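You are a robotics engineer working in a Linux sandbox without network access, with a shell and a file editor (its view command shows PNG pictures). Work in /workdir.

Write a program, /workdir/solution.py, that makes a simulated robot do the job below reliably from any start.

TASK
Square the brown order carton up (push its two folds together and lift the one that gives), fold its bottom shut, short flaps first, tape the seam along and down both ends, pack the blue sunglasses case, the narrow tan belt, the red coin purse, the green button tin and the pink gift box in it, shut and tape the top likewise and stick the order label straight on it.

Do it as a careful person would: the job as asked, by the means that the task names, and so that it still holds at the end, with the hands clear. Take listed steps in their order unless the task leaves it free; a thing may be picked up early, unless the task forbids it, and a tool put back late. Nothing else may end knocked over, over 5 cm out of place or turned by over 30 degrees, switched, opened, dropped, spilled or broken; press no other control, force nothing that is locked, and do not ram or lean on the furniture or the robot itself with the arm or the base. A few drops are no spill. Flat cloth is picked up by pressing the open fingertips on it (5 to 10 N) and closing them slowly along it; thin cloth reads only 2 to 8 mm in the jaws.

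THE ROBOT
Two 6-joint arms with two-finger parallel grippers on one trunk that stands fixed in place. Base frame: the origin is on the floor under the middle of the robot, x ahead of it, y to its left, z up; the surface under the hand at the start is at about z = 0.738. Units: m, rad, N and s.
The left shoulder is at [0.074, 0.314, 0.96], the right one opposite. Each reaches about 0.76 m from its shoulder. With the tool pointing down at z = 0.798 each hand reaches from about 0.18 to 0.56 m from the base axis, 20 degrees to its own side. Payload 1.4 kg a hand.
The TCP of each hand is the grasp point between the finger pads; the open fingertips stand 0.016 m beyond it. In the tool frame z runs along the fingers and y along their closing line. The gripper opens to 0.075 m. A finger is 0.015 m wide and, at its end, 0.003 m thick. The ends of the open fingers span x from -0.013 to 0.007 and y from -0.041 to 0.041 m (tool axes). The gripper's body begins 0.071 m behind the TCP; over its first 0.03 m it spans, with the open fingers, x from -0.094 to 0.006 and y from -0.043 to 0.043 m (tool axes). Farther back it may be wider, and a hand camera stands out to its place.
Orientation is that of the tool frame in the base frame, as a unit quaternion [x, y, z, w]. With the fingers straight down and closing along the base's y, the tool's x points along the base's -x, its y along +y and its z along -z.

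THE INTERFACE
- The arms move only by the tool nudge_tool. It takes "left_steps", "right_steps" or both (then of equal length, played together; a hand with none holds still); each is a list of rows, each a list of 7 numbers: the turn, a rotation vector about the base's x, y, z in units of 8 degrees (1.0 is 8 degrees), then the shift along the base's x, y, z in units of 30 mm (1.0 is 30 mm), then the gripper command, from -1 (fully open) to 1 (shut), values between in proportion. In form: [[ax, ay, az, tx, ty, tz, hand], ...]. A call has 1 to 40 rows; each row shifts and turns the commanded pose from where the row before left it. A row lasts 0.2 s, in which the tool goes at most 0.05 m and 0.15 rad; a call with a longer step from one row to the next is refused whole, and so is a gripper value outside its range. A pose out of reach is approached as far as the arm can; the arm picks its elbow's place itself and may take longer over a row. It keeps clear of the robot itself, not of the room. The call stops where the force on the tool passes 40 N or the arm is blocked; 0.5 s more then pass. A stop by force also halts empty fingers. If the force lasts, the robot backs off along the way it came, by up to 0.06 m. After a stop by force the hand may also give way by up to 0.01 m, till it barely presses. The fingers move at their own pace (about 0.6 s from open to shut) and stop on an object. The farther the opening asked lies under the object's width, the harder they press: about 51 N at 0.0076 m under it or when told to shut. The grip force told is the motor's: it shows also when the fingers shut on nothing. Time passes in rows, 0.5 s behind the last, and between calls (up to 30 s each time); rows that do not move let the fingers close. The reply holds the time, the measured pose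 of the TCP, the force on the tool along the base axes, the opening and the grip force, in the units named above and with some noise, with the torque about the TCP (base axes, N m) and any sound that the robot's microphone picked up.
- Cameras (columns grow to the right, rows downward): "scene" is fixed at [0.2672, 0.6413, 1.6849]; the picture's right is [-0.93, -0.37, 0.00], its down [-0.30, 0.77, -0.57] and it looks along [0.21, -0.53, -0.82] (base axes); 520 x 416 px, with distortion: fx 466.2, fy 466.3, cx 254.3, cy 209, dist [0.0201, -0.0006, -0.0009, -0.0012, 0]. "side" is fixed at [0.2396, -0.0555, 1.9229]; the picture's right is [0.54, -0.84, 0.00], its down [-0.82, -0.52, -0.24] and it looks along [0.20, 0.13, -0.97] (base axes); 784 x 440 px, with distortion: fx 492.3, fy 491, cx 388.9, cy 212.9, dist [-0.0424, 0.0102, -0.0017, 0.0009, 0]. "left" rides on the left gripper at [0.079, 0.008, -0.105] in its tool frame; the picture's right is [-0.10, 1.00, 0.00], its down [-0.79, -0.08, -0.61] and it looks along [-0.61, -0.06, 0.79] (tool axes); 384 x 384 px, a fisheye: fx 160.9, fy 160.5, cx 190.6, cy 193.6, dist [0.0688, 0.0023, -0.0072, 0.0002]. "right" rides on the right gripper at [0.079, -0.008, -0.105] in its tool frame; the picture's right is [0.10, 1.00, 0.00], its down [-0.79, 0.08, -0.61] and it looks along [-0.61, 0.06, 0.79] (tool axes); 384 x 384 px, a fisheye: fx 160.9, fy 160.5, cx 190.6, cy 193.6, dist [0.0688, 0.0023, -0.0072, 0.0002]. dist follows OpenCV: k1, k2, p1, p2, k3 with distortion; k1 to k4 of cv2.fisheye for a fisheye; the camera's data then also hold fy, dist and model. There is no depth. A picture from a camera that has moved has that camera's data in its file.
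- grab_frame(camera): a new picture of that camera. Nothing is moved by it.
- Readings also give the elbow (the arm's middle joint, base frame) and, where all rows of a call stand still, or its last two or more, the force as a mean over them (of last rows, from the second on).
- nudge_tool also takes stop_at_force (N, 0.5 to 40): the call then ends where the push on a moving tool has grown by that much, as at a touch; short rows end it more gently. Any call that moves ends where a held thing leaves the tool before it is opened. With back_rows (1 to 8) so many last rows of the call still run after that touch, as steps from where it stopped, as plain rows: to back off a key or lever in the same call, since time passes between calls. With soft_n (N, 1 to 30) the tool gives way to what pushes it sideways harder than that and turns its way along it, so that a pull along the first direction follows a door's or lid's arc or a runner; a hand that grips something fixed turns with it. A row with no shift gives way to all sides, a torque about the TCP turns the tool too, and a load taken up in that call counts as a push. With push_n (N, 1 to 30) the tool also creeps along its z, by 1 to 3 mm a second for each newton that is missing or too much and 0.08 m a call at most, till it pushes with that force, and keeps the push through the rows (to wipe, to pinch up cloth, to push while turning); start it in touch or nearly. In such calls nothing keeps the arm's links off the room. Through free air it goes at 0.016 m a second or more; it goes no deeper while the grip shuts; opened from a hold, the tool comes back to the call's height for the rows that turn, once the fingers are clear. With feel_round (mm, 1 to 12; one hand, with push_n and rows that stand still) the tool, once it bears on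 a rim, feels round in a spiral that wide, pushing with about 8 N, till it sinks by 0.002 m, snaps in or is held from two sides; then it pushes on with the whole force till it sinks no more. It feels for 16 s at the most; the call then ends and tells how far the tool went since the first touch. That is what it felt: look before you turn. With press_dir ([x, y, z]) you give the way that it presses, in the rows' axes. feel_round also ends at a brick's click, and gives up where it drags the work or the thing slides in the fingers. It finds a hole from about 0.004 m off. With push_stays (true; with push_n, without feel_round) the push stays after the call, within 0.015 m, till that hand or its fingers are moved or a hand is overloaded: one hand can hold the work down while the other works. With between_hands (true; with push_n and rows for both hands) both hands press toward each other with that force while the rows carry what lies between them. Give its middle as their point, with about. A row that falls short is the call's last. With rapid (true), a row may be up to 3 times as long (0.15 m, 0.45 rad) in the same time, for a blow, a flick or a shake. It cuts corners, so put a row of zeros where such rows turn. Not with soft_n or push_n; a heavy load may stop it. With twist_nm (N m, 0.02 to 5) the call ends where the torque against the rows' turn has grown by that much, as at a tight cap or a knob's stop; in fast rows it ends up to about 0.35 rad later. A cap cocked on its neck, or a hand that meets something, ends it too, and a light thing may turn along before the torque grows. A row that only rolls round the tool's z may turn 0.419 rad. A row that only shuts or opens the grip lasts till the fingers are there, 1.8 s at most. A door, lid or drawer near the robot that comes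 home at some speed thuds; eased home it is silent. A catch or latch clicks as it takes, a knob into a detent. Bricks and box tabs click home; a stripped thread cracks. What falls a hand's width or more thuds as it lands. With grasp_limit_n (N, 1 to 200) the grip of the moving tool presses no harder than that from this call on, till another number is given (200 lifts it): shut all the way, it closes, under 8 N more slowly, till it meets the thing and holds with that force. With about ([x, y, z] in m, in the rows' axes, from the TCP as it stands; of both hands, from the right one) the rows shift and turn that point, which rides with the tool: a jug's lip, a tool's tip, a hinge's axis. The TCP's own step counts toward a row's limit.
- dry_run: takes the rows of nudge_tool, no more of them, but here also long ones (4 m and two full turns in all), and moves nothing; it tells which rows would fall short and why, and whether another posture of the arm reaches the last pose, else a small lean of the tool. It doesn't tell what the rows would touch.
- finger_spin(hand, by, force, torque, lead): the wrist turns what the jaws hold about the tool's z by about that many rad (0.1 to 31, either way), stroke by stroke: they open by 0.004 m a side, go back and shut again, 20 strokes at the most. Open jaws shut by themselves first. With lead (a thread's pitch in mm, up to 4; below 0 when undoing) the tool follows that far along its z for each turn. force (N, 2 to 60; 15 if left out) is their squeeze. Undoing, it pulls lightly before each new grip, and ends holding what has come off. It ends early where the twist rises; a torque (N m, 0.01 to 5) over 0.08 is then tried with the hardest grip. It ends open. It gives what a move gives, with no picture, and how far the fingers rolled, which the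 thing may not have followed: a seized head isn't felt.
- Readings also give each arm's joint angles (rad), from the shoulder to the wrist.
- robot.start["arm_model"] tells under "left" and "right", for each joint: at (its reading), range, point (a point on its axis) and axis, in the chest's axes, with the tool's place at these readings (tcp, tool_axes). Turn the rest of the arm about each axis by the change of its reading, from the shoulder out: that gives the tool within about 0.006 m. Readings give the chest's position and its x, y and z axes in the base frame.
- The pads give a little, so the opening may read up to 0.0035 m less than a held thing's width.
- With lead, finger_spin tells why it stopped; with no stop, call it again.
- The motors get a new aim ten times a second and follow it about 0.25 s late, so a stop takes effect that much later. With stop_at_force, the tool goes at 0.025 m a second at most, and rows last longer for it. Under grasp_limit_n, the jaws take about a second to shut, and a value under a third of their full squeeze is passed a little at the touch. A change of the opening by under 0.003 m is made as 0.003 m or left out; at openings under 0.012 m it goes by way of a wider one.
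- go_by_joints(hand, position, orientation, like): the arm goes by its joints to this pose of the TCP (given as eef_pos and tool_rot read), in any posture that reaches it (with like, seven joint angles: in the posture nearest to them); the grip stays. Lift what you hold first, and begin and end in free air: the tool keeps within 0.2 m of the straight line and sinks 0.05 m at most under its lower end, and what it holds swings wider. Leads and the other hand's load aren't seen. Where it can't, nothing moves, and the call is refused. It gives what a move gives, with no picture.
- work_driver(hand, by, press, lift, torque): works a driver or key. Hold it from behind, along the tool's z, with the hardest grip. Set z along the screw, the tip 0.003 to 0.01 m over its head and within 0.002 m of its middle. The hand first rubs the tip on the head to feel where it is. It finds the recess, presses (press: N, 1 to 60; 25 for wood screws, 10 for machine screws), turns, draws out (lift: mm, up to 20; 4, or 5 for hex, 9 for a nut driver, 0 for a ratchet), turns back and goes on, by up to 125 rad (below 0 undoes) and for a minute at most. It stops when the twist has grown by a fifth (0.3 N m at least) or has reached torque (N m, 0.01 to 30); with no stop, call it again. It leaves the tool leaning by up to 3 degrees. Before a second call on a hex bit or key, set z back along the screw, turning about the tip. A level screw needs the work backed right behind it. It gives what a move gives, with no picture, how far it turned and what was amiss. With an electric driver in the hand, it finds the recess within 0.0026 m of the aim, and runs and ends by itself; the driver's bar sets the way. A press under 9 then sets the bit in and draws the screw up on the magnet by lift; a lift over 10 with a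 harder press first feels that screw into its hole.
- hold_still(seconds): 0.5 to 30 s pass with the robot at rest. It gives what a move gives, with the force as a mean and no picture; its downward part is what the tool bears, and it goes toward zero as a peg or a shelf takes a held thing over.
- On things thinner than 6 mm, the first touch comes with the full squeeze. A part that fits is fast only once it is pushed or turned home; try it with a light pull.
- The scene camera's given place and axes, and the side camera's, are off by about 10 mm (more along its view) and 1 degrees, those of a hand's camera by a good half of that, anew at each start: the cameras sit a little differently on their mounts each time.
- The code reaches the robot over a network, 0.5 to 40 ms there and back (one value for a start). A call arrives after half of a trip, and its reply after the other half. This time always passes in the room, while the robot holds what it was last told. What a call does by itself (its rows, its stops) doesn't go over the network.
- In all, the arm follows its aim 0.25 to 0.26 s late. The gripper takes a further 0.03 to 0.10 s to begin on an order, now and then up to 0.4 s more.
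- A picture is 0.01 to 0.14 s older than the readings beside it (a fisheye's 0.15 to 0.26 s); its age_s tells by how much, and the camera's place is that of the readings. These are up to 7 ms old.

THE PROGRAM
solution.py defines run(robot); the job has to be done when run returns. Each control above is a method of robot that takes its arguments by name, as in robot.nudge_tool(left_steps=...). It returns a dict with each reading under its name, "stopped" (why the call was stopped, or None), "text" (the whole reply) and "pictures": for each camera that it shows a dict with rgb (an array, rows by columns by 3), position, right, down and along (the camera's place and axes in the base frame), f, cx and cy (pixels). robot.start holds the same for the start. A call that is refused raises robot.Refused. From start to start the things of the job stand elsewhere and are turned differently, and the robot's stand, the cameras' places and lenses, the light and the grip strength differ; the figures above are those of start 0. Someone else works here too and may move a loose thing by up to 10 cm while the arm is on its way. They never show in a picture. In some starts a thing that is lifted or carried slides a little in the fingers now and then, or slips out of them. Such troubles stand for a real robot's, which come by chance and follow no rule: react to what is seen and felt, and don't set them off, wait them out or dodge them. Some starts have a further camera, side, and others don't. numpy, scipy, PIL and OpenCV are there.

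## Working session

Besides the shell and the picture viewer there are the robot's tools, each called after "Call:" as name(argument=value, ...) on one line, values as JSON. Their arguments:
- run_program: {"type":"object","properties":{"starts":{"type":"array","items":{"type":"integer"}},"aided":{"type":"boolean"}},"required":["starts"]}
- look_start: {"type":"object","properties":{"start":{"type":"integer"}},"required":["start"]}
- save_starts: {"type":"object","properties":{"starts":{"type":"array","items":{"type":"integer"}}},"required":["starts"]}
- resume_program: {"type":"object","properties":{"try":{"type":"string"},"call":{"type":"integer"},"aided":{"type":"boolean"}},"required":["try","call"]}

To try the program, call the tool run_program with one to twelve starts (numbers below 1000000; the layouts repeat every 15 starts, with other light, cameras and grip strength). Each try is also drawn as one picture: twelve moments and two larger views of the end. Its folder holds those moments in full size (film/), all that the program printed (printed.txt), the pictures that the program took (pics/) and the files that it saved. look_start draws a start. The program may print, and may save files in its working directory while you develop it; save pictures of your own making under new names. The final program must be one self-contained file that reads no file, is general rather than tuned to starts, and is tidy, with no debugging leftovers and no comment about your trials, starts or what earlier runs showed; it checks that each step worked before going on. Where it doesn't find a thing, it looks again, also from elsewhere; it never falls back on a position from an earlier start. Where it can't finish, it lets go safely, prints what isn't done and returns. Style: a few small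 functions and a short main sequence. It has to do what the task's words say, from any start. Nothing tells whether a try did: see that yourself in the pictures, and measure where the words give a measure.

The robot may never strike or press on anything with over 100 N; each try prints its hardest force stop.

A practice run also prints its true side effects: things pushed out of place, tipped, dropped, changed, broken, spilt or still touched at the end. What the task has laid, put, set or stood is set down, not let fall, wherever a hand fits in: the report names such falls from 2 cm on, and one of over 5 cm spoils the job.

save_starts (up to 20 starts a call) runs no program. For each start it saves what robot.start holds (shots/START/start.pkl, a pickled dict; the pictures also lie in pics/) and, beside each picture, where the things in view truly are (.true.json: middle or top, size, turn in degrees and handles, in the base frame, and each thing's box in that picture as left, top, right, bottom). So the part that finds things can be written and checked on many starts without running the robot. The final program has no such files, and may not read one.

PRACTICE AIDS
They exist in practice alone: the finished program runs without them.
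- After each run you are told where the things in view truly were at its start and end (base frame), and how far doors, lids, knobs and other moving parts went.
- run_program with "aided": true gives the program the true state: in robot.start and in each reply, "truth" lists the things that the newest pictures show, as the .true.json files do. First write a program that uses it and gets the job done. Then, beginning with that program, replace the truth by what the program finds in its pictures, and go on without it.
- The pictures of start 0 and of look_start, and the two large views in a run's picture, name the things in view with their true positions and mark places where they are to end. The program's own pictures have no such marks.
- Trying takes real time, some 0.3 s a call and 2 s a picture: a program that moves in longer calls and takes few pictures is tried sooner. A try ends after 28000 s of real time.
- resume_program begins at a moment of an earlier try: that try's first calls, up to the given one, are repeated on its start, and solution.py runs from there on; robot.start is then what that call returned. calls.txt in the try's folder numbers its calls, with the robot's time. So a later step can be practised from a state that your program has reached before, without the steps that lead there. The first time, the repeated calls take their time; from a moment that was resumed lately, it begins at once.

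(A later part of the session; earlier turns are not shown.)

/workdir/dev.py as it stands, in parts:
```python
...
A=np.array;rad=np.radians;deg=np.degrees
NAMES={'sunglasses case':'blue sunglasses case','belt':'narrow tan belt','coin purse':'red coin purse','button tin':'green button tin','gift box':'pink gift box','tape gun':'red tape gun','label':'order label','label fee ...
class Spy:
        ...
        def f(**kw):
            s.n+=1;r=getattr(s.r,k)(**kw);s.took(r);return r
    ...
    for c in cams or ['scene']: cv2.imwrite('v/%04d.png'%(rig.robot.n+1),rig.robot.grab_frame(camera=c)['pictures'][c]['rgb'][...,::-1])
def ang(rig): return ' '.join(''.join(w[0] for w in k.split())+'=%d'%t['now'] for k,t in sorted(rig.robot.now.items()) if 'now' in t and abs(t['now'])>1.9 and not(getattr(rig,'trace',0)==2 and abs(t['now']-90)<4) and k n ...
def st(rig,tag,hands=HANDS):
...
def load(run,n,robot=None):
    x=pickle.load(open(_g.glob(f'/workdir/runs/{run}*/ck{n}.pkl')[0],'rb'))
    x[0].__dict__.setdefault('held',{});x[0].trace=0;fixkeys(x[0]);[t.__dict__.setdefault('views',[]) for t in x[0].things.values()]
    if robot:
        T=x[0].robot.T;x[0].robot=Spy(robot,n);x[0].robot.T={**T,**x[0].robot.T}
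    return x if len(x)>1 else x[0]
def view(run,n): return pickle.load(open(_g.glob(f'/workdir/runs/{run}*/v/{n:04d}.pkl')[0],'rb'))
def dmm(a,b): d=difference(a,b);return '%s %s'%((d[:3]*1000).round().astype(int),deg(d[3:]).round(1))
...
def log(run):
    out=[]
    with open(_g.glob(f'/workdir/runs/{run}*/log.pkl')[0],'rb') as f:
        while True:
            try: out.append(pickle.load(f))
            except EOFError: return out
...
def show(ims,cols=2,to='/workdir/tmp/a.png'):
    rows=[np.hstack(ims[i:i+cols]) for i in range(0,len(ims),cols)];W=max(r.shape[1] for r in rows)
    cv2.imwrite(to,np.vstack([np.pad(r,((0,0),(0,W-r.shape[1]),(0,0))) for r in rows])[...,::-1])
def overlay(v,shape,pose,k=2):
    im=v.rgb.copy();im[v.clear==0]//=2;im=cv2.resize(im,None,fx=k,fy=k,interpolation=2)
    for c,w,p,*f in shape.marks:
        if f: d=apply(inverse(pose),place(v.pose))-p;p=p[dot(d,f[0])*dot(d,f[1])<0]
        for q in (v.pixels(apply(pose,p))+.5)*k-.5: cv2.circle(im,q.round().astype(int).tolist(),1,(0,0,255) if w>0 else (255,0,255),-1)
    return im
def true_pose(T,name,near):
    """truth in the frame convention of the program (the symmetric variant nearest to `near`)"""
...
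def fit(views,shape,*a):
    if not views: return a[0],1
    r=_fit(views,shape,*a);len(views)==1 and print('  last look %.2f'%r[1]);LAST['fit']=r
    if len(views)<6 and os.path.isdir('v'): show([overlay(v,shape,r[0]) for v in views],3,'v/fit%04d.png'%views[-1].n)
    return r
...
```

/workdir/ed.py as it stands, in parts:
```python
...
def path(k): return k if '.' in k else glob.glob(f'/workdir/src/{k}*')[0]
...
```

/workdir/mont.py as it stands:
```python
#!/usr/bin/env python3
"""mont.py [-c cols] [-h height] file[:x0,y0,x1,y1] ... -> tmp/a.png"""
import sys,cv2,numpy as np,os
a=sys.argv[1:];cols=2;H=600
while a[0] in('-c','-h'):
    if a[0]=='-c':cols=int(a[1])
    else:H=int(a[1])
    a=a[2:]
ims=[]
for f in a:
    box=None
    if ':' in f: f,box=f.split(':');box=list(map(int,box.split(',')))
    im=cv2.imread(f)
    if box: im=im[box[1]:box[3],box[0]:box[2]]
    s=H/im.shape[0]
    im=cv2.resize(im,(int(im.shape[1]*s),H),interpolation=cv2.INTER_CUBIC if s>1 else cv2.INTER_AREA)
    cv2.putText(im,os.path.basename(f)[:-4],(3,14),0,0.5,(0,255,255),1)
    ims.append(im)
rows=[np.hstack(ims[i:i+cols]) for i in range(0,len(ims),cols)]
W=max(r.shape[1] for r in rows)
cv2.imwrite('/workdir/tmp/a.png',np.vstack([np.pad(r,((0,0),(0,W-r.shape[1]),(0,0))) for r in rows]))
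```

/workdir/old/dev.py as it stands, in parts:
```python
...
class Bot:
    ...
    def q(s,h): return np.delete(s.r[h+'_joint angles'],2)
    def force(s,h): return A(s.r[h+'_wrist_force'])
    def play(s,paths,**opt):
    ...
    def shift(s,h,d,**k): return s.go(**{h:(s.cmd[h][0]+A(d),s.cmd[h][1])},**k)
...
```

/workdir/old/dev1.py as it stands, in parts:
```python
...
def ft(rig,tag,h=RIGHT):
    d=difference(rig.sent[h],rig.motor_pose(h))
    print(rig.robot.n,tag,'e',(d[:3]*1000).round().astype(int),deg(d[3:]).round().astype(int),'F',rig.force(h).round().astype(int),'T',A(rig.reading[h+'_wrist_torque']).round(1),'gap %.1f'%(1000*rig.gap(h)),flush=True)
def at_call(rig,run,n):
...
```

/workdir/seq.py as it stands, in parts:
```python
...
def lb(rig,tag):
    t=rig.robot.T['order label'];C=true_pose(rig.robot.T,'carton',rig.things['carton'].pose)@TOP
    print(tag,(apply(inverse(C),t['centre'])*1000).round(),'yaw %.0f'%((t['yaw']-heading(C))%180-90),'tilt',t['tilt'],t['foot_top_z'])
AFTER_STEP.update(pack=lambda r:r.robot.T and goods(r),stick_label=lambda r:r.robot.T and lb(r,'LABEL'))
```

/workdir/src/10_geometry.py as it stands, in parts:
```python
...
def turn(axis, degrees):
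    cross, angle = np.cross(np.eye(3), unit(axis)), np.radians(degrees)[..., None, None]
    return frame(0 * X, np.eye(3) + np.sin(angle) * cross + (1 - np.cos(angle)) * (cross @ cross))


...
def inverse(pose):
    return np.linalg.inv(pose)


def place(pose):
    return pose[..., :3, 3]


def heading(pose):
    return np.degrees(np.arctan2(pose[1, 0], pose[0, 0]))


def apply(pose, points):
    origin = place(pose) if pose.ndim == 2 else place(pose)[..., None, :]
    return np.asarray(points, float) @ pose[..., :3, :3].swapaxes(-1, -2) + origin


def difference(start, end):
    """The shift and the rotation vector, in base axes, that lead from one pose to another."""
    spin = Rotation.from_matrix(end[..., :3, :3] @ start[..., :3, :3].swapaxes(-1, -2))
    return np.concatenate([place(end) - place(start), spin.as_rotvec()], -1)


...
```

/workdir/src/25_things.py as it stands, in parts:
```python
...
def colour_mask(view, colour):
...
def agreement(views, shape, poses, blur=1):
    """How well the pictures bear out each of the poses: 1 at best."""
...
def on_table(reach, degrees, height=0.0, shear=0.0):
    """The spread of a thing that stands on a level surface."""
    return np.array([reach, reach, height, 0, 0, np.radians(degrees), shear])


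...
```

```bash
cd /workdir; cat > tr.sh <<'E'
#!/bin/bash
for d in runs/$1_start*; do echo "== $d"; grep -E "TROUBLE|GAVE|ALL DONE|LABEL|  tape|!!|  # " $d/out.txt | grep -vE "\['heard: (rip|snap|, )*'\]" | sed "s/'insist', //g;s/'logged', //g;s/, '_play2', 'play'//" | cut -c1-${2:-170} | uniq -f3; done
E
chmod +x tr.sh; ./tr.sh 082 150
```

```text
== runs/082_start15
  tape [1. 1. 1. 1.]
TROUBLE 474 the short flaps still stand up ['fold_short_flaps', 'confirm']
  tape [1. 1. 1. 1.]
LABEL [ 7. 40. -0.] yaw -1 tilt 0 [0.835, 0.835]
ALL DONE
== runs/082_start16
TROUBLE 261 the left hand finds no free way ['bring_carton', 'steer', 'reach', '_go2', 'go']
TROUBLE 301 the left hand finds no free way ['tape_shut', 'bring_carton', 'steer', 'reach', '_go2', 'go']
GAVE UP 
== runs/082_start19
  tape [1.   1.   0.79 1.  ]
LABEL [ 5. 39.  1.] yaw -2 tilt 0 [0.84, 0.841]
ALL DONE
== runs/082_start20
!! reach 73 right 1 2 0.0 [0.471 0.736 0.759 1.536 1.661 0.535]
TROUBLE 122 the short flaps still stand up ['fold_short_flaps', 'confirm']
  tape [1.   1.   0.86 0.89]
TROUBLE 460 the short flaps still stand up ['fold_short_flaps', 'confirm']
  tape [1.   1.   1.   0.89]
TROUBLE 665 the label feeder is not to be seen ['peel_label', 'find']
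TROUBLE 697 the label is not to be seen ['stick_label', 'find']
== runs/082_start21
TROUBLE 309 the carton is not to be seen ['bring_carton', 'find_carton', 'find']
TROUBLE 367 the carton is not to be seen ['tape_shut', 'bring_carton', 'find_carton', 'find']
GAVE UP 
== runs/082_start22
  # 184 ['stopped in row 2 (right hand): the held thing left the tool; the commanded pose is now the measured one']
TROUBLE 184 a move was stopped: stopped in row 2 (right hand): the held thing left the tool; the commanded pose is now the measured one ['use_gun', 'm
  tape [1. 1. 1. 1.]
TROUBLE 383 the tray is not in the fingers ['fetch_tray', 'drag_tray', 'take']
!! reach 456 left 5 6 -0.03 [-0.405  1.212  0.351  1.466  1.51  -0.449]
!! reach 457 left 0 17 -0.02 [-0.341  1.158  0.391  1.456  1.501 -0.482]
  # 557 ['stopped in row 20 (right hand): the force on the tool passed its limit at 45 N (the readings are from after the stop); the commanded pose is
TROUBLE 557 a move was stopped: stopped in row 20 (right hand): the force on the tool passed its limit at 45 N (the readings are from after the stop);
  # 700 ['heard: thud']
TROUBLE 781 the carton does not slide ['bring_carton']
GAVE UP 
== runs/082_start23
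  tape [1.   1.   0.72 1.  ]
  # 542 ['stopped in row 6 (right hand): the force on the tool passed its limit at 47 N (the readings are from after the stop); the commanded pose is 
TROUBLE 542 a move was stopped: stopped in row 6 (right hand): the force on the tool passed its limit at 47 N (the readings are from after the stop); 
  # 570 ['stopped in row 6 (right hand): the force on the tool passed its limit at 48 N (the readings are from after the stop); the commanded pose is 
TROUBLE 570 a move was stopped: stopped in row 6 (right hand): the force on the tool passed its limit at 48 N (the readings are from after the stop); 
  # 587 ['stopped in row 6 (right hand): the force on the tool passed its limit at 46 N (the readings are from after the stop); the commanded pose is 
TROUBLE 587 a move was stopped: stopped in row 6 (right hand): the force on the tool passed its limit at 46 N (the readings are from after the stop); 
  # 604 ['stopped in row 6 (right hand): the force on the tool passed its limit at 50 N (the readings are from after the stop); the commanded pose is 
TROUBLE 604 a move was stopped: stopped in row 6 (right hand): the force on the tool passed its limit at 50 N (the readings are from after the stop); 
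GAVE UP 
== runs/082_start24
TROUBLE 268 the carton is not to be seen ['bring_carton', 'find_carton', 'find']
TROUBLE 326 the carton is not to be seen ['tape_shut', 'bring_carton', 'find_carton', 'find']
GAVE UP 
== runs/082_start25
  tape [1.   1.   0.86 1.  ]
  tape [1.   1.   0.93 1.  ]
LABEL [ 9. 48.  1.] yaw -0 tilt 0 [0.851, 0.852]
ALL DONE
== runs/082_start26
TROUBLE 120 the short flaps still stand up ['fold_short_flaps', 'confirm']
  tape [1.   1.   0.79 1.  ]
TROUBLE 493 the short flaps still stand up ['fold_short_flaps', 'confirm']
  # 544 ['right hand out of reach, approached as far as the arm can: row 16 (row 16: the arm would meet the other arm; short by 0.006 m and 0.017 rad)
TROUBLE 592 the right hand finds no free way ['use_gun', 'bring_carton', 'steer', 'reach', '_go2', 'go']
GAVE UP 
== runs/082_start32
TROUBLE 120 the short flaps still stand up ['fold_short_flaps', 'confirm']
  tape [1.   1.   0.97 1.  ]
TROUBLE 472 the short flaps still stand up ['fold_short_flaps', 'confirm']
  tape [1.  1.  0.9 1. ]
LABEL [ 7. 39.  1.] yaw -1 tilt 0 [0.845, 0.846]
ALL DONE
== runs/082_start33
  # 222 ['the left forearm leant on something, up to 6 N', 'stopped in row 22 (right hand): the force on the tool passed its limit at 50 N (the readin
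TROUBLE 222 a move was stopped: stopped in row 22 (right hand): the force on the tool passed its limit at 50 N (the readings are from after the stop);
  # 224 ['the right wrist leant on something, up to 5 N', 'stopped in row 4 (right hand): the force on the tool passed its limit at 51 N (the readings
TROUBLE 224 a move was stopped: stopped in row 4 (right hand): the force on the tool passed its limit at 51 N (the readings are from after the stop); 
  # 226 ['stopped in row 5 (right hand): the force on the tool passed its limit at 57 N (the readings are from after the stop); the commanded pose is 
GAVE UP a move was stopped: stopped in row 5 (right hand): the force on the tool passed its limit at 57 N (the readings are from after the stop); the 
```

```bash
cd /workdir && cat > tmp/l.py <<'E'
"""l.py RUN a b : per move: fingertip (carton frame) commanded, error, force; flap angles; true carton"""
from dev import *
import glob
run,a,b=sys.argv[1],int(sys.argv[2]),int(sys.argv[3])
cks=sorted(int(os.path.basename(f)[2:-4]) for f in glob.glob(f'runs/{run}/ck*.pkl'));rig=load(run,max(c for c in cks if c<=max(a,cks[0])))
vs=sorted(int(os.path.basename(f)[:-4]) for f in glob.glob(f'runs/{run}/v/*.pkl'))
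T={};mm=lambda v:str((A(v)*1000).round().astype(int).tolist()).replace(',','')
for e in log(run):
    T.update(e['truth'])
    if not a<=e['n']<=b: continue
    nx=[v for v in vs if v>e['n']];C=view(run,nx[0] if nx else vs[-1]).things['carton'].pose;Ct=true_pose(T,'carton',C);Ct=rig.gauge@Ct;o=[]
    for h in HANDS:
        P=FINGERTIP
        if len(sys.argv)>4 and h==RIGHT: P=inverse(SECOND_GRIP)@ROLLER
        o.append('%s%s F%s'%(h[0].upper(),mm(place(inverse(C@TOP)@e['felt'][h]@P)),mm(A(e['r'][h+'_wrist_force'])@C[:3,:3]/1000)))
    print(e['n'],*o,' '.join(''.join(w[0] for w in k.split())+'=%d'%t['now'] for k,t in sorted(e['truth'].items()) if 'now' in t and abs(t['now'])>2.9 and abs(t['now']-90)>1 and k not in('back wall','right wall')),'| C',mm(place(inverse(C)@Ct)),mm(deg(difference(C,Ct)[3:])/1000))
E
for s in 16 21 33; do echo == $s; awk '/STEP 3/,/STEP 5/' runs/082_start$s/out.txt | grep -v ^CK | cut -c1-150; done
```

```text
== 16
STEP 3 folding the short bottom flaps
  see 108 carton 0.74  [0.402 0.011] 92  moved 2 
  (before 0.79)  see 120 carton 0.82  [0.404 0.01 ] 90 skew -2 moved 2 err [-1 -1 -1] [-0.  -0.   0.8]
120 DONE fold_short_flaps L[ 1 -1  1] R[1 0 0] | lbf=94 lw=90 rbf=92 [0.319, 0.012, 0.886] -89.0 90 
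STEP 4 folding the long bottom flaps
  see 126 carton 0.80  [0.404 0.012] 90  moved 1 err [-2  1 -1] [-0.  -0.   0.7]
  see 137 carton 0.64  [0.439 0.015] 154  moved 5 err [ 1  1 -1] [0.  0.  2.2]
  (before 0.67)  see 149 carton 0.68  [ 0.413 -0.036] 156 skew 2 moved 57 err [ 1  2 -1] [0.  0.  1.6]
149 DONE fold_long_flaps L[ 1  0 -1] R[ 0  0 -1] | bbf=8 fbf=53 ftf=2 lbf=93 lw=88 rbf=92 [0.374, -0.113, 0.886] -24.0 90 
STEP 5 taping the bottom
== 21
STEP 3 folding the short bottom flaps
  see 123 carton 0.80  [0.384 0.001] 87  moved 4 
  (before 0.80)  see 135 carton 0.83  [ 0.381 -0.004] 86 skew -2 moved 6 err [-4 -1 -1] [-0.  -0.  -0.6]
135 DONE fold_short_flaps L[1 0 0] R[1 0 0] | lbf=92 lw=90 rbf=94 [0.285, -0.003, 0.877] -95.0 90 
STEP 4 folding the long bottom flaps
  see 141 carton 0.83  [ 0.38  -0.004] 85  moved 1 err [-5  0 -1] [-0. -0. -1.]
  see 152 carton 0.70  [0.429 0.057] 161  moved 7 err [-7  6 -1] [0.  0.  4.6]
  (before 0.69)  see 164 carton 0.73  [0.405 0.003] 159 skew 1 moved 59 err [-4  2 -1] [0.  0.  0.5]
164 DONE fold_long_flaps L[1 1 0] R[ 1 -1  0] | bbf=9 fbf=52 ftf=2 lbf=92 lw=88 rbf=93 [0.359, -0.087, 0.877] -23.0 90 
STEP 5 taping the bottom
== 33
STEP 3 folding the short bottom flaps
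  see 107 carton 0.71  [ 0.441 -0.002] 92  moved 1 
  (before 0.76)  see 119 carton 0.80  [ 0.441 -0.004] 89 skew -2 moved 2 err [-5  0  0] [-0.  -0.   0.5]
119 DONE fold_short_flaps L[1 0 1] R[1 0 1] | lbf=93 lw=89 rbf=91 [0.358, 0.01, 0.88] -88.0 90 
STEP 4 folding the long bottom flaps
  see 125 carton 0.80  [ 0.44  -0.002] 89  moved 2 err [-7  2  0] [-0.  -0.   0.5]
  see 136 carton 0.64  [0.437 0.021] 156  moved 3 err [-6  7  0] [0.  0.  2.9]
  (before 0.62)  see 148 carton 0.67  [ 0.414 -0.03 ] 155 skew 2 moved 56 err [-3  6  0] [ 0.   0.  -0.9]
148 DONE fold_long_flaps L[-1  0 -2] R[ 0  1 -1] | bbf=8 fbf=53 ftf=4 lbf=93 lw=87 rbf=91 [0.383, -0.101, 0.88] -21.0 90 
STEP 5 taping the bottom
```

```bash
cd /workdir && sed -i 's/^    nx=\[v for v in vs if v>e\[.n.\]\];C=view(run,nx\[0\] if nx else vs\[-1\])/    nx=[v for v in vs if v>e["n"]];C=view(run,nx[0] if nx else vs[-1])/' tmp/l.py; ./py tmp/l.py 082_start16 138 144; ./py tmp/l.py 082_start33 137 143;  ./py tmp/l.py 082_start21 153 159; for s in 15 19 20 22 23 24 25 26 32; do echo == $s; awk '/STEP 4/,/STEP 5/' runs/082_start$s/out.txt | grep -vE "^CK|STEP" | tail -3| cut -c1-110; done
```

```text
138 L[139 -159 74] F[0 0 0] R[-1 125 61] F[-2 -1 0] lbf=94 rbf=92 | C [0 2 1] [0 0 -2]
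139 L[1 -124 61] F[3 1 -1] R[0 125 61] F[-1 -1 0] lbf=94 rbf=92 | C [0 2 1] [0 0 -2]
140 L[-7 -49 1] F[1 -9 7] R[3 39 0] F[2 11 15] bbf=13 lbf=94 lw=88 rbf=92 | C [0 36 1] [0 0 -2]
142 L[-1 -43 41] F[-1 0 -2] R[0 41 40] F[-2 -2 0] bbf=8 fbf=53 lbf=93 lw=88 rbf=92 | C [2 60 1] [0 0 0]
143 L[0 -63 64] F[1 0 -1] R[-2 60 62] F[0 1 -2] bbf=8 fbf=53 lbf=93 lw=88 rbf=92 | C [2 60 1] [0 0 0]
144 L[112 -92 139] F[-1 -1 -1] R[-2 59 63] F[0 0 -2] bbf=8 fbf=53 lbf=93 lw=88 rbf=92 | C [2 60 1] [0 0 0]
137 L[145 -135 62] F[0 0 -1] R[1 123 62] F[-2 0 0] lbf=93 lw=87 rbf=91 | C [-8 3 0] [0 0 -3]
138 L[0 -122 61] F[2 1 -1] R[1 123 61] F[0 -1 0] lbf=93 lw=87 rbf=91 | C [-8 3 0] [0 0 -3]
139 L[1 -41 -5] F[1 -6 3] R[5 36 0] F[2 7 12] bbf=9 lbf=93 lw=87 rbf=91 | C [-6 46 0] [0 0 -2]
141 L[0 -44 42] F[0 0 -2] R[1 38 42] F[0 -1 0] bbf=8 fbf=53 lbf=93 lw=87 rbf=91 | C [-5 61 0] [0 0 -1]
142 L[-1 -64 65] F[1 1 -1] R[1 56 65] F[-1 -1 -1] bbf=8 fbf=53 lbf=93 lw=87 rbf=91 | C [-5 61 0] [0 0 -1]
143 L[121 -82 141] F[1 0 -1] R[1 56 65] F[-1 -1 -1] bbf=8 fbf=53 ftf=4 lbf=93 lw=87 rbf=91 | C [-5 61 0] [0 0 -1]
153 L[131 -172 58] F[0 0 1] R[0 125 61] F[-2 -1 1] lbf=92 lw=87 rbf=93 | C [-8 3 1] [0 0 -5]
154 L[2 -122 60] F[2 1 0] R[0 125 61] F[0 -1 1] lbf=92 lw=87 rbf=93 | C [-8 3 1] [0 0 -5]
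155 L[-15 -50 6] F[1 -11 9] R[4 40 2] F[1 11 20] bbf=20 ftf=10 lbf=92 lw=87 rbf=93 | C [-7 30 0] [1 0 -5]
157 L[-2 -43 42] F[1 1 0] R[1 41 39] F[-1 -1 1] bbf=9 fbf=52 lbf=92 lw=88 rbf=93 | C [0 60 1] [0 0 -3]
158 L[-1 -64 65] F[1 0 -1] R[1 59 62] F[0 -1 0] bbf=9 fbf=52 lbf=92 lw=88 rbf=93 | C [0 60 1] [0 0 -3]
159 L[106 -95 146] F[0 0 0] R[1 59 62] F[0 0 -1] bbf=9 fbf=52 lbf=92 lw=88 rbf=93 | C [0 60 1] [0 0 -3]
== 15
  see 148 carton 0.75  [0.436 0.023] 161  moved 5 err [-5  3 -1] [0.  0.  4.2]
  (before 0.63)  see 160 carton 0.74  [0.436 0.02 ] 159 skew 1 moved 3 err [-5  1 -1] [0.  0.  2.3]
160 DONE fold_long_flaps L[-1  0 -1] R[-2  0 -1] | bbf=53 fbf=53 lbf=91 lw=87 rbf=92 [0.4, -0.056, 0.867] -21.
== 19
  see 149 carton 0.78  [0.44  0.017] 157  moved 3 err [-4  2  0] [0.  0.  2.5]
  (before 0.61)  see 161 carton 0.67  [0.438 0.014] 156 skew 0 moved 3 err [-5  0  0] [0.  0.  1.8]
161 DONE fold_long_flaps L[-2  0  0] R[2 1 1] | bbf=53 fbf=53 lbf=92 lw=88 rbf=90 [0.406, -0.062, 0.872] -24.0
== 20
  see 158 carton 0.74  [0.435 0.024] 161  moved 7 err [-5  3  0] [0. 0. 1.]
  (before 0.57)  see 170 carton 0.72  [0.436 0.022] 162 skew 2 moved 3 err [-4  1  0] [0.  0.  1.5]
170 DONE fold_long_flaps L[ 0  0 -1] R[ 0  0 -2] | bbf=53 fbf=53 lbf=92 lw=87 rbf=90 [0.416, -0.055, 0.885] -1
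== 22
  see 137 carton 0.69  [0.438 0.024] 161  moved 5 err [-4  4  0] [0.  0.  4.3]
  (before 0.64)  see 149 carton 0.74  [0.439 0.02 ] 160 skew 2 moved 5 err [-2  2  0] [0.  0.  2.1]
149 DONE fold_long_flaps L[1 0 1] R[ 0  0 -1] | bbf=52 fbf=53 lbf=92 lw=87 rbf=91 [0.413, -0.065, 0.885] -22.0
== 23
  see 137 carton 0.67  [0.436 0.019] 159  moved 4 err [-3  5 -1] [0.  0.  1.6]
  (before 0.56)  see 149 carton 0.66  [0.435 0.015] 158 skew 2 moved 4 err [-3  2 -1] [ 0.   0.  -0.3]
149 DONE fold_long_flaps L[ 0  0 -1] R[ 0  0 -1] | bbf=50 fbf=53 lbf=92 lw=87 rbf=92 [0.405, -0.062, 0.883] -2
== 24
  see 149 carton 0.73  [0.438 0.019] 160  moved 3 err [-3  2 -1] [0.  0.  3.3]
  (before 0.61)  see 161 carton 0.71  [0.438 0.015] 159 skew 2 moved 4 err [-2  2 -1] [0.  0.  2.4]
161 DONE fold_long_flaps L[ 0  1 -2] R[-1 -1 -2] | bbf=52 fbf=51 lbf=89 lw=87 rbf=88 [0.413, -0.067, 0.878] -2
== 25
  see 161 carton 0.75  [0.438 0.021] 157  moved 2 err [-5  3  0] [0.  0.  1.4]
  (before 0.56)  see 173 carton 0.67  [0.437 0.019] 158 skew 1 moved 2 err [-5  1  0] [0.  0.  2.6]
173 DONE fold_long_flaps L[ 0  0 -1] R[0 0 1] | bbf=53 fbf=53 lbf=91 lw=87 rbf=90 [0.408, -0.044, 0.883] -20.0
== 26
  see 167 carton 0.67  [0.453 0.021] 158  moved 0 err [ 6  1 -1] [0.  0.  3.1]
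  (before 0.60)  see 179 carton 0.72  [0.451 0.015] 159 skew 2 moved 7 err [ 6 -2 -1] [0.  0.  3.9]
179 DONE fold_long_flaps L[1 0 0] R[-1  0 -2] | bbf=51 fbf=53 lbf=91 lw=87 rbf=93 [0.419, -0.065, 0.87] -24.0 
== 32
  see 156 carton 0.68  [0.439 0.028] 159  moved 8 err [1 4 0] [0.  0.  0.3]
  (before 0.54)  see 168 carton 0.63  [0.439 0.026] 160  moved 1 err [1 2 0] [0.  0.  0.8]
168 DONE fold_long_flaps L[-1  1 -1] R[-1  0 -2] | bbf=52 fbf=53 lbf=92 lw=87 rbf=92 [0.413, -0.047, 0.877] -1
```

```bash
cd /workdir && awk '/STEP 5/,/TROUBLE/' runs/082_start24/out.txt | cut -c1-140 | head -20; ./py tmp/l.py 082_start24 195 228 g
```

```text
STEP 5 taping the bottom
  see 167 carton 0.68  [0.437 0.016] 160  moved 1 err [-3  3 -1] [0.  0.  2.7]
  see 173 tape gun 0.83  [ 0.421 -0.275] -4  moved 4 err [-5 -4  0] [0.  0.  0.7]
  last look 0.75
  see 176 tape gun 0.80  [ 0.421 -0.275] -4  moved 0 err [-5 -4  0] [0.  0.  0.6]
  see 189 tape gun 0.86  [ 0.458 -0.265] -53  moved 2 err [-5  1  0] [ 0.   0.  -1.2]
  last look 0.95
  see 192 tape gun 0.88  [ 0.459 -0.264] -52  moved 1 err [-4  3  0] [ 0.   0.  -0.2]
228 DONE use_gun L[-3  1 -1] R[ 0  1 -1] | bbf=53 btf=-7 lbf=89 lw=87 [0.8, -0.308, 0.878] 21.0 90 
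CK 228 t=433
  see 234 tape gun 0.81  [ 0.452 -0.263] -53  moved 7 err [-6 -2  0] [ 0.   0.  -1.4]
  last look 0.76
  see 237 tape gun 0.78  [ 0.452 -0.262] -53  moved 1 err [-6 -1  0] [ 0.   0.  -1.1]
  see 250 tape gun 0.83  [ 0.42  -0.275] -4  moved 1 err [-5 -5  0] [ 0.   0.  -0.1]
250 DONE return_gun L[-3  1 -1] R[0 0 0] | bbf=53 btf=-7 lbf=89 lw=87 [0.8, -0.308, 0.878] 21.0 90 
CK 250 t=462
  see 256 carton 0.15 NO [0.437 0.016] 160  moved 0 err [-327  238   -1] [  0.    0.  -41.2]
  see 262 carton 0.14 NO [0.437 0.016] 160  moved 0 err [-327  238   -1] [  0.    0.  -41.2]
  see 268 carton 0.20 NO [0.437 0.016] 160  moved 0 err [-327  238   -1] [  0.    0.  -41.2]
TROUBLE 268 the carton is not to be seen ['bring_carton', 'find_carton', 'find']
195 L[99 -88 127] F[2 0 -1] R[-216 368 -145] F[-1 0 -6] bbf=52 fbf=51 lw=87 | C [-3 2 1] [0 0 -3]
196 L[99 -88 127] F[1 0 -2] R[-215 370 -97] F[0 0 -6] bbf=52 fbf=51 lw=87 | C [-3 2 1] [0 0 -3]
197 L[61 0 81] F[1 -1 -1] R[-215 370 -97] F[1 -1 -6] bbf=52 fbf=51 lw=87 rbf=88 | C [-3 2 1] [0 0 -3]
198 L[61 0 81] F[1 0 -1] R[-165 1 -16] F[5 2 -6] bbf=52 fbf=51 lw=87 rbf=88 | C [-3 2 1] [0 0 -3]
199 L[65 1 -2] F[1 -1 19] R[-165 1 -16] F[4 2 -5] lw=87 | C [-4 4 1] [0 0 -3]
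200 L[64 2 -2] F[2 -2 20] R[-154 1 -75] F[-4 -2 -3] lw=87 | C [-3 4 1] [0 0 -3]
201 L[64 1 -2] F[3 -1 19] R[-140 -1 -73] F[-5 -1 -3] lw=87 | C [-3 4 1] [0 0 -3]
202 L[62 0 0] F[5 0 19] R[-127 -2 -74] F[-8 1 -5] lw=87 | C [-3 4 1] [0 0 -3]
203 L[62 0 0] F[6 -2 19] R[-126 1 -13] F[-5 3 -5] lw=87 | C [-3 4 1] [0 0 -3]
204 L[64 1 -2] F[3 -1 19] R[-138 1 -3] F[1 1 -5] lw=87 | C [-3 4 1] [0 0 -3]
205 L[65 1 -2] F[2 0 20] R[-128 -2 16] F[0 1 -6] lw=87 | C [-3 4 1] [0 0 -3]
206 L[64 1 -2] F[1 -1 19] R[-110 -1 16] F[-4 -2 1] lw=87 | C [-3 4 1] [0 0 -3]
207 L[64 1 -2] F[1 -1 20] R[-104 0 13] F[-3 -1 7] lw=87 | C [-3 4 1] [0 0 -3]
208 L[64 1 -2] F[1 -1 19] R[-54 0 13] F[-2 -1 6] lw=87 | C [-3 4 1] [0 0 -3]
209 L[97 0 51] F[0 0 -1] R[-53 -1 13] F[0 -2 5] fbf=88 lw=87 | C [-4 4 1] [0 0 -3]
210 L[246 -392 162] F[0 0 -1] R[-51 -1 14] F[-1 0 6] fbf=53 lw=87 | C [-3 6 1] [0 0 -2]
211 L[247 -393 162] F[0 1 -1] R[9 2 12] F[-2 -2 5] fbf=53 lw=87 | C [-3 4 1] [0 0 -3]
212 L[247 -393 162] F[0 1 -1] R[62 5 11] F[-2 -2 5] fbf=53 lw=87 | C [-3 3 1] [0 0 -3]
213 L[-31 -42 41] F[3 0 -1] R[62 5 10] F[-1 0 5] fbf=53 lw=87 | C [-3 3 1] [0 0 -3]
214 L[-27 -45 -4] F[0 0 20] R[62 5 10] F[0 0 4] fbf=53 lw=87 | C [-3 3 1] [0 0 -3]
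215 L[-27 -44 -4] F[-2 0 20] R[101 4 11] F[-1 1 4] fbf=53 lw=87 | C [-3 3 1] [0 0 -3]
216 L[-27 -44 -4] F[-1 0 21] R[122 -2 14] F[1 0 -2] fbf=53 lw=87 | C [-3 3 1] [0 0 -3]
217 L[-27 -44 -4] F[0 -1 20] R[139 -2 6] F[0 0 -3] fbf=53 lw=87 | C [-3 3 1] [0 0 -3]
218 L[-26 -43 -4] F[-1 0 20] R[133 -1 -8] F[2 -1 -3] fbf=53 lw=87 | C [-3 3 1] [0 0 -3]
219 L[-25 -42 -4] F[-5 1 20] R[121 3 -12] F[8 0 -2] fbf=53 lw=92 | C [-11 4 1] [0 0 -2]
220 L[-25 -42 -4] F[-4 0 20] R[123 1 -77] F[8 1 -2] fbf=53 lw=92 | C [-11 4 1] [0 0 -2]
221 L[-28 -43 -3] F[-2 0 19] R[134 -4 -83] F[0 1 -3] fbf=53 lw=92 | C [-11 4 1] [0 0 -2]
222 L[-28 -43 -3] F[-2 -1 19] R[195 -2 42] F[0 1 -5] fbf=53 lw=92 | C [-11 4 1] [0 0 -2]
223 L[-30 -40 48] F[4 1 0] R[194 -2 42] F[0 1 -6] bbf=53 fbf=53 rbf=88 | C [-11 12 1] [0 0 -1]
224 L[-30 -40 48] F[4 0 -1] R[-224 370 -79] F[2 1 -5] bbf=53 btf=-7 lw=87 | C [-389 109 1] [0 0 41]
225 L[-30 -40 48] F[3 1 -1] R[-216 371 -139] F[0 0 -4] bbf=53 btf=-7 lw=87 | C [-389 109 1] [0 0 41]
226 L[-30 -40 48] F[4 0 -2] R[-208 369 -163] F[2 0 4] bbf=53 btf=-7 lw=87 | C [-389 109 1] [0 0 41]
227 L[-30 -40 48] F[3 0 -2] R[-213 368 -159] F[0 0 1] bbf=53 btf=-7 lw=87 | C [-389 109 1] [0 0 41]
228 L[-30 -40 48] F[3 0 -1] R[-197 357 -83] F[0 -1 -1] bbf=53 btf=-7 lw=87 | C [-389 109 1] [0 0 41]
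```

```bash
cd /workdir && cat > tmp/gun.py <<'E'
from dev import *
import glob
mm=lambda v:str((A(v)*1000).round().astype(int).tolist()).replace(',','')
for d in sorted(glob.glob(f'runs/{sys.argv[1]}*')):
    run=os.path.basename(d);cks=sorted(int(os.path.basename(f)[2:-4]) for f in glob.glob(f'{d}/ck*.pkl'));rig=load(run,cks[0]);T={};o=[]
    for e in log(run):
        T.update(e['truth']);g=e['truth'].get('red tape gun')
        if not g or g['tilt']<45: continue
        G=e['felt'][RIGHT]@inverse(SECOND_GRIP);C=rig.gauge@true_pose(T,'carton',shift(.44,0,.85)@turn(Z,158))@TOP;F=inverse(C)@G@ROLLER
        if abs(place(F)[0]+.05)<.012 and abs(place(F)[2]-.013)<.01 and 'rip' in e['r']['text']+'rip' and (not o or e['n']-o[-1]>5):
            o.append(e['n']);print(run,e['n'],'roller',mm(place(F)),'axis',mm(deg(F[:3,2])/1000),'inhand',mm(apply(inverse(G)@rig.gauge,[g['centre'],g['handles'][0]])),'true ctr/handle',mm(apply(inverse(C)@rig.gauge,[g['centre'],g['handles'][0]])),'tilt',g['tilt'],'yaw %.0f'%((g['yaw']-heading(inverse(rig.gauge)@C)+90)%180-90),'gap %.1f'%(1000*e['r']['right_finger_gap']),'rip' in e['r']['text'])
E
./py tmp/gun.py 082
```

```text
082_start15 207 roller [-46 -2 16] axis [-1 57 -1] inhand [[5 4 -4] [-88 -16 -3]] true ctr/handle [[-71 -4 161] [-35 -1 249]] tilt 92 yaw 8 gap 21.7 True
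082_start15 623 roller [-55 0 15] axis [0 57 -1] inhand [[5 5 -5] [-88 -15 -4]] true ctr/handle [[-83 -3 160] [-49 -2 249]] tilt 91 yaw 5 gap 21.7 True
082_start19 208 roller [-47 -6 15] axis [-1 57 -1] inhand [[5 6 1] [-88 -14 2]] true ctr/handle [[-72 -3 161] [-35 -1 249]] tilt 91 yaw 4 gap 21.8 True
082_start19 555 roller [-46 1 14] axis [-2 57 0] inhand [[4 6 -3] [-89 -14 -3]] true ctr/handle [[-75 -3 161] [-40 -1 249]] tilt 91 yaw 6 gap 21.8 True
082_start20 228 roller [-45 -4 16] axis [-1 57 -1] inhand [[6 6 -4] [-87 -14 -4]] true ctr/handle [[-73 -6 161] [-36 -4 249]] tilt 91 yaw 5 gap 21.9 True
082_start20 571 roller [-53 -5 17] axis [0 57 -1] inhand [[8 8 -6] [-86 -12 -6]] true ctr/handle [[-80 -8 161] [-42 -7 249]] tilt 91 yaw 5 gap 21.9 True
082_start22 217 roller [-50 -6 13] axis [-2 57 0] inhand [[2 3 0] [-91 -17 1]] true ctr/handle [[-73 -5 161] [-38 -2 249]] tilt 91 yaw 8 gap 21.9 True
082_start23 196 roller [-48 -5 15] axis [-1 57 -1] inhand [[4 1 -5] [-90 -19 -1]] true ctr/handle [[-70 -8 161] [-34 -3 249]] tilt 92 yaw 13 gap 21.8 True
082_start24 208 roller [-50 -7 12] axis [-2 57 0] inhand [[1 2 -6] [-92 -18 0]] true ctr/handle [[-75 -13 161] [-40 -5 249]] tilt 94 yaw 22 gap 21.7 True
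082_start25 220 roller [-49 -4 13] axis [-3 57 0] inhand [[2 3 -2] [-90 -17 -2]] true ctr/handle [[-74 -6 161] [-39 -5 249]] tilt 90 yaw 5 gap 21.8 True
082_start25 533 roller [-51 -2 12] axis [-2 57 0] inhand [[0 5 -5] [-92 -15 -5]] true ctr/handle [[-80 -8 161] [-46 -7 249]] tilt 90 yaw 2 gap 21.8 True
082_start26 226 roller [-56 -8 14] axis [-3 57 -1] inhand [[2 -4 2] [-91 -23 2]] true ctr/handle [[-73 -5 161] [-37 -2 249]] tilt 91 yaw 8 gap 21.7 True
082_start32 215 roller [-54 -7 14] axis [-2 57 -1] inhand [[1 0 2] [-91 -21 3]] true ctr/handle [[-74 -4 162] [-37 -1 249]] tilt 91 yaw 8 gap 21.8 True
082_start32 591 roller [-58 -5 10] axis [-1 57 0] inhand [[-2 1 2] [-94 -19 3]] true ctr/handle [[-81 -3 161] [-46 -1 249]] tilt 91 yaw 4 gap 21.8 True
```

```bash
cd /workdir && awk '/STEP 14/,/TROUBLE/' runs/082_start22/out.txt | grep -v "^CK"| cut -c1-120; ./py tmp/l.py 082_start22 553 557; echo; awk '/STEP 15/,/TROUBLE/' runs/082_start26/out.txt | grep -v "^CK"| cut -c1-120; ./py tmp/l.py 082_start26 537 547; echo;  awk '/STEP 16/,/TROUBLE/' runs/082_start23/out.txt | cut -c1-120; grep TROUBLE runs/082_start23/out.txt | head -1 | cut -c190-; grep -E "feeder|label|last look" runs/082_start20/out.txt | tail -12 | cut -c1-120
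```

```text
STEP 14 folding the short top flaps
  see 524 carton 0.77  [0.431 0.049] 91  moved 3 err [-2  1  1] [ 0.  -0.  -0.9]
  (before 0.77)  see 536 carton 0.83  [0.432 0.053] 91 skew -3 moved 4 err [-1  2  1] [ 0.  -0.  -0.8]
536 DONE fold_short_flaps L[1 1 1] R[1 1 1] | lbf=89 ltf=79 lw=87 rtf=61 [0.528, 0.05, 0.801] -90.0 90 
STEP 15 folding the long top flaps
  see 542 carton 0.74  [0.434 0.055] 91  moved 3 err [1 4 1] [ 0.  -0.  -0.8]
  see 553 carton 0.73  [0.436 0.021] 159  moved 4 err [-1  0  0] [-0.  -0.   1.8]
  # 557 ['stopped in row 20 (right hand): the force on the tool passed its limit at 45 N (the readings are from after th
TROUBLE 557 a move was stopped: stopped in row 20 (right hand): the force on the tool passed its limit at 45 N (the read
554 L[148 -172 128] F[0 2 0] R[-3 123 61] F[-1 0 0] ltf=79 lw=87 rtf=61 | C [0 -1 0] [0 0 -2]
555 L[-44 -29 106] F[4 -1 -1] R[-3 123 61] F[-1 -1 0] ltf=79 lw=87 rtf=61 | C [0 -1 0] [0 0 -2]
556 L[-96 -24 -20] F[-4 0 9] R[-3 123 61] F[0 -1 0] rtf=112 | C [0 0 0] [0 0 -2]
557 L[-81 -45 -25] F[0 -2 2] R[-25 4 45] F[-1 1 5] btf=26 rtf=111 | C [-2 -62 0] [0 0 -12]

STEP 15 folding the long top flaps
  see 518 carton 0.66  [0.423 0.002] 84  moved 3 err [8 0 0] [-0. -0. -2.]
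  see 529 carton 0.72  [0.446 0.022] 163  moved 7 err [ 7 -2 -1] [-0.  -0.   1.2]
  see 540 carton 0.70  [0.454 0.023] 158  moved 2 err [ 9 -2 -1] [-0.  -0.   0.9]
  # 544 ['right hand out of reach, approached as far as the arm can: row 16 (row 16: the arm would meet the other arm; s
  (before 0.58)  see 557 carton 0.60  [0.459 0.049] 158 skew -1 moved 26 err [ 6 -5 -1] [-0.  -0.   1.7]
557 DONE fold_long_flaps L[ 0  1 -2] R[1 0 0] | btf=30 fbf=90 ftf=45 lbf=89 ltf=91 lw=88 rtf=88 [0.5, 0.13, 0.786] -25.0
STEP 16 taping the top
  see 563 carton 0.58  [0.458 0.051] 159  moved 2 err [ 6 -3 -1] [-0.  -0.   2.8]
  see 574 carton 0.54 NO [0.453 0.02 ] 158  moved 0 err [-12  -4  -1] [-0.  -0.   3.5]
  see 580 carton 0.64  [0.473 0.022] 155  moved 20 err [ 7 -2 -1] [-0.  -0.   0.8]
  see 591 carton 0.56  [0.477 0.02 ] 158  moved 24 err [ 8 -3 -1] [-0.  -0.   3.8]
  WHY goal right room 0.15  ['tape gun #51 -4'] all -4 | from right room 0.35  [] all 182
TROUBLE 592 the right hand finds no free way ['use_gun', 'bring_carton', 'steer', 'reach', '_go2', 'go']
538 L[155 -179 132] F[0 0 0] R[-41 195 163] F[-2 -1 1] ltf=91 lw=88 rtf=61 | C [9 0 1] [0 0 -1]
541 L[155 -177 132] F[0 0 -2] R[0 119 59] F[-1 0 0] ltf=91 lw=88 rtf=61 | C [9 2 1] [0 0 -1]
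542 L[-53 -25 104] F[4 0 0] R[0 119 59] F[-1 -1 0] ltf=91 lw=88 rtf=61 | C [9 2 1] [0 0 -1]
543 L[-115 -18 -12] F[0 -2 15] R[0 119 59] F[0 0 0] rtf=112 | C [9 2 1] [0 0 -1]
544 L[-115 -18 -12] F[0 -1 15] R[-33 35 36] F[-2 6 5] btf=51 ltf=91 rtf=112 | C [9 2 1] [0 0 -1]
545 L[-53 -24 102] F[-4 1 1] R[-29 32 37] F[-1 4 6] btf=50 ltf=91 rtf=88 | C [12 -4 1] [0 0 -3]
546 L[-53 -24 102] F[-3 0 0] R[-23 39 26] F[-1 3 9] btf=54 ltf=91 rtf=88 | C [12 -4 1] [0 0 -3]
547 L[-4 -121 60] F[-1 0 0] R[-21 41 24] F[-3 2 8] btf=54 ltf=91 rtf=88 | C [12 -4 1] [0 0 -3]

STEP 16 taping the top
  see 516 carton 0.66  [0.437 0.02 ] 158  moved 3 err [-2  2  0] [-0.  -0.  -1.4]
  see 522 tape gun 0.80  [ 0.531 -0.277] 5  moved 0 err [-16  -4   0] [ 0.   0.  -1.4]
  last look 0.75
  see 525 tape gun 0.78  [ 0.532 -0.277] 5  moved 1 err [-15  -4   0] [ 0.   0.  -1.6]
  see 538 tape gun 0.78  [ 0.429 -0.263] 63  moved 3 err [-14  -3   0] [ 0.   0.  -0.2]
  last look 0.73
  see 541 tape gun 0.73  [ 0.431 -0.263] 62  moved 2 err [-12  -2   0] [ 0.   0.  -1.4]
  # 542 ['stopped in row 6 (right hand): the force on the tool passed its limit at 47 N (the readings are from after the
TROUBLE 542 a move was stopped: stopped in row 6 (right hand): the force on the tool passed its limit at 47 N (the readi
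one ['use_gun', 'take_gun', 'lift_gun', 'take', 'move', '_play2', '_play2', 'play']
  see 665 label feeder 0.48 NO [ 0.48  -0.564] -93  moved 0 err [ 11 -29   0] [0.  0.  9.3]
TROUBLE 665 the label feeder is not to be seen ['peel_label', 'find']
Trying again: the label feeder is not to be seen.
  see 672 label feeder 0.50  [ 0.476 -0.61 ] -86  moved 46 err [  7 -74   0] [ 0.   0.  17.1]
  last look 0.59
  see 675 label feeder 0.53  [ 0.48 -0.61] -83  moved 4 err [ 11 -75   0] [ 0.  0. 20.]
678 DONE peel_label L[-2 -1  0] R[ 0 -1 -2] | btf=90 fbf=90 ftf=90 lbf=89 ltf=90 lw=87 [0.537, 0.03, 0.801] -89.0 90 
  see 685 label 0.05 NO [0.4  0.06] 90  moved 0 err [-85 631 130] [0.  0.  0.8]
  see 691 label 0.05 NO [0.4  0.06] 90  moved 0 err [-85 631 130] [0.  0.  0.8]
  see 697 label 0.08 NO [0.4  0.06] 90  moved 0 err [-85 631 130] [0.  0.  0.8]
TROUBLE 697 the label is not to be seen ['stick_label', 'find']
Trying again: the label is not to be seen.
```

```bash
cd /workdir && ls runs/082_start20/v | grep -E "fit06[5-7]"; ./py mont.py -c 3 -h 400 runs/082_start23/v/0543.png:60,60,300,250 runs/082_start23/v/0541.png runs/082_start22/v/0533.png runs/082_start20/v/fit0653.png runs/082_start20/v/0675.png; grep -A1 "DONE pack" runs/082_start22/out.txt | grep -v -E "DONE|--"; ./py - <<'E'
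from dev import *
p=None
for e in log('082_start20'):
    t=e['truth'].get('order label')
    if t and t['centre'][:2]!=p: p=t['centre'][:2];print(e['n'],p,t['yaw'])
for e in log('082_start23'):
    if e['n']==542: print(place(e['felt'][RIGHT]),e['r']['right_wrist_force'],e['truth'].get('red tape gun'))
for e in log('082_start22'):
    if 526<e['n']<531: print(e['n'],{k:v['now'] for k,v in e['truth'].items() if 'top flap' in k},e['r']['left_wrist_force'])
E
```

```text
fit0653.png
fit0659.png
fit0665.png
fit0672.png
fit0675.png
    case[ -9 -39  16] t0
    case[ -9 -38  16] t0 belt[-59  40  13] t0
    case[ -9 -38  16] t0 belt[-59  40  13] t0  box[ 3 40 11] t0
    case[ -9 -38  16] t0 belt[-59  39  13] t0  box[ 3 40 11] t0  tin[-62  41  39] t0
    case[ -9 -38  16] t0 belt[-59  39  13] t0  box[ 3 40 11] t0  tin[-62  41  39] t0 urse[-18 -39  46] t0
1 [0.483, -0.529] -102.0
676 [0.5, -0.565] -90.0
[ 0.421 -0.305  0.789] [0.3, 0.3, 5.5] {'name': 'red tape gun', 'centre': [0.439, -0.257, 0.775], 'size': [0.307, 0.125, 0.058], 'yaw': 62.0, 'tilt': 0, 'foot_top_z': [0.746, 0.804], 'handles': [[0.41, -0.348, 0.775]]}
527 {'right top flap': -1.5, 'left top flap': -0.0, 'back top flap': 0.9, 'front top flap': 0.1} [-0.3, 1.1, 0.4]
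528 {'left top flap': 131.3, 'right top flap': 102.4} [-0.3, -6.2, 6.7]
530 {'right top flap': 61.2, 'left top flap': 79.5, 'back top flap': 0.5, 'front top flap': 0.1} [0.5, 0.3, -1.3]
```

View /workdir/tmp/a.png

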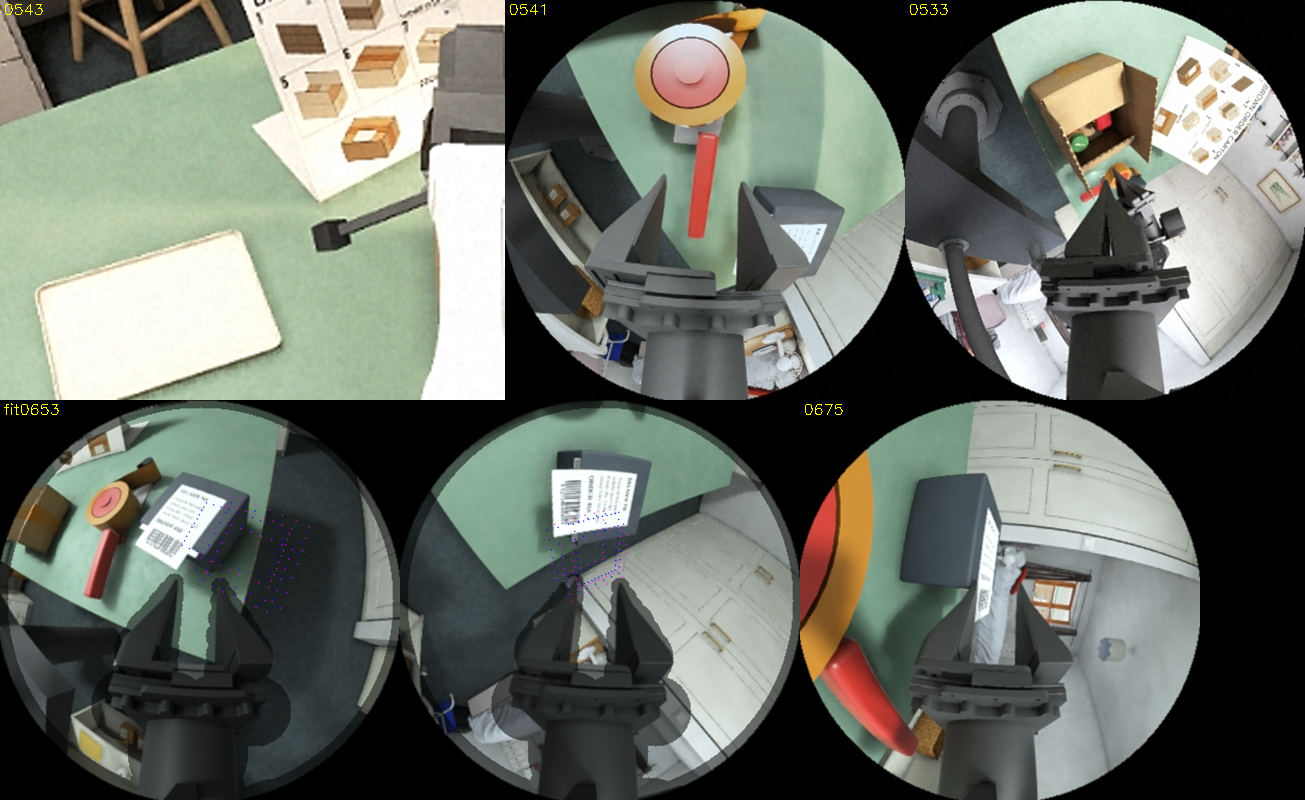

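```bash
cd /workdir && grep -h gauge runs/082_start*/out.txt | cut -c1-100; ./py - <<'E'
from dev import *
ims=[]
for run,ns in(('082_start20',(650,653)),('082_start23',(535,538))):
    import glob
    rig=load(run,min(int(os.path.basename(f)[2:-4]) for f in glob.glob(f'runs/{run}/ck*.pkl')));V=[view(run,n) for n in ns];f=rig.things['label feeder']
    P=rig.gauge@true_pose(rig.robot.T,'label',f.pose);print(dmm(P,f.pose),f.score)
    p,s=fit(V,f.shape,P,on_table(.02,5));print(dmm(P,p),s,[round(agreement(V,Shape(0,[m,f.shape.marks[0]]),p[None])[0],2) for m in f.shape.marks])
    for v in V: ims+=[overlay(v,f.shape,p,1),(np.dstack([colour_mask(v,c) for c in('white','table','dark')])*255).astype(np.uint8)]
show(ims,4)
E
```

```text
  gauge [7 5 4] [ 0.   0.  -1.3] [ 4. -5. -2. -1.  1.  2.]
  gauge [-1  0 -3] [ 0.   0.  -0.4] [ 6. -1.  0. -5.  3.  3.]
  gauge [ 0 -1 -1] [ 0.   0.  -0.1] [ 7. -1. -0. -2.  3. -4.]
  gauge [-7  1 -2] [ 0.   0.  -0.8] [ 13.   0. -11.  29.  -2.  -2.]
  gauge [13 -8  6] [0.  0.  2.5] [ 8.  0.  2. -7.  4. -1.]
  gauge [-8 -3  1] [0. 0. 1.] [ 3. -5. -2. -6. -0.  3.]
  gauge [ -2 -14  -1] [0.  0.  1.4] [ 17.   1. -17.  45.  -7.   4.]
  gauge [-9 -2 -1] [0.  0.  0.5] [ 4.  0. -5.  1. -2. -1.]
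  gauge [0 6 1] [ 0.   0.  -3.2] [ 6.  2.  1. -5.  3. -3.]
  gauge [-13  -1   3] [0.  0.  0.6] [-10.  -7.  -8.   1.]
  gauge [-7  0  0] [ 0.   0.  -1.2] [ 3. -3. -2. -3. -0. -1.]
  gauge [2 3 1] [ 0.   0.  -2.6] [ 7. -9. -1. -6.  4.  0.]
[ 11 -29   0] [0.  0.  9.3] 0.456759886088227
[ 11 -20   0] [ 0.   0.  11.5] 0.3459630011935602 [np.float64(0.54), np.float64(0.42), np.float64(0.38), np.float64(0.53)]
[ 17 -45   0] [ 0.   0.  35.3] 0.4050380219544084
[-10 -20   0] [0.  0.  4.4] 0.4805809371553337 [np.float64(0.85), np.float64(0.69), np.float64(0.77), np.float64(0.64)]
```

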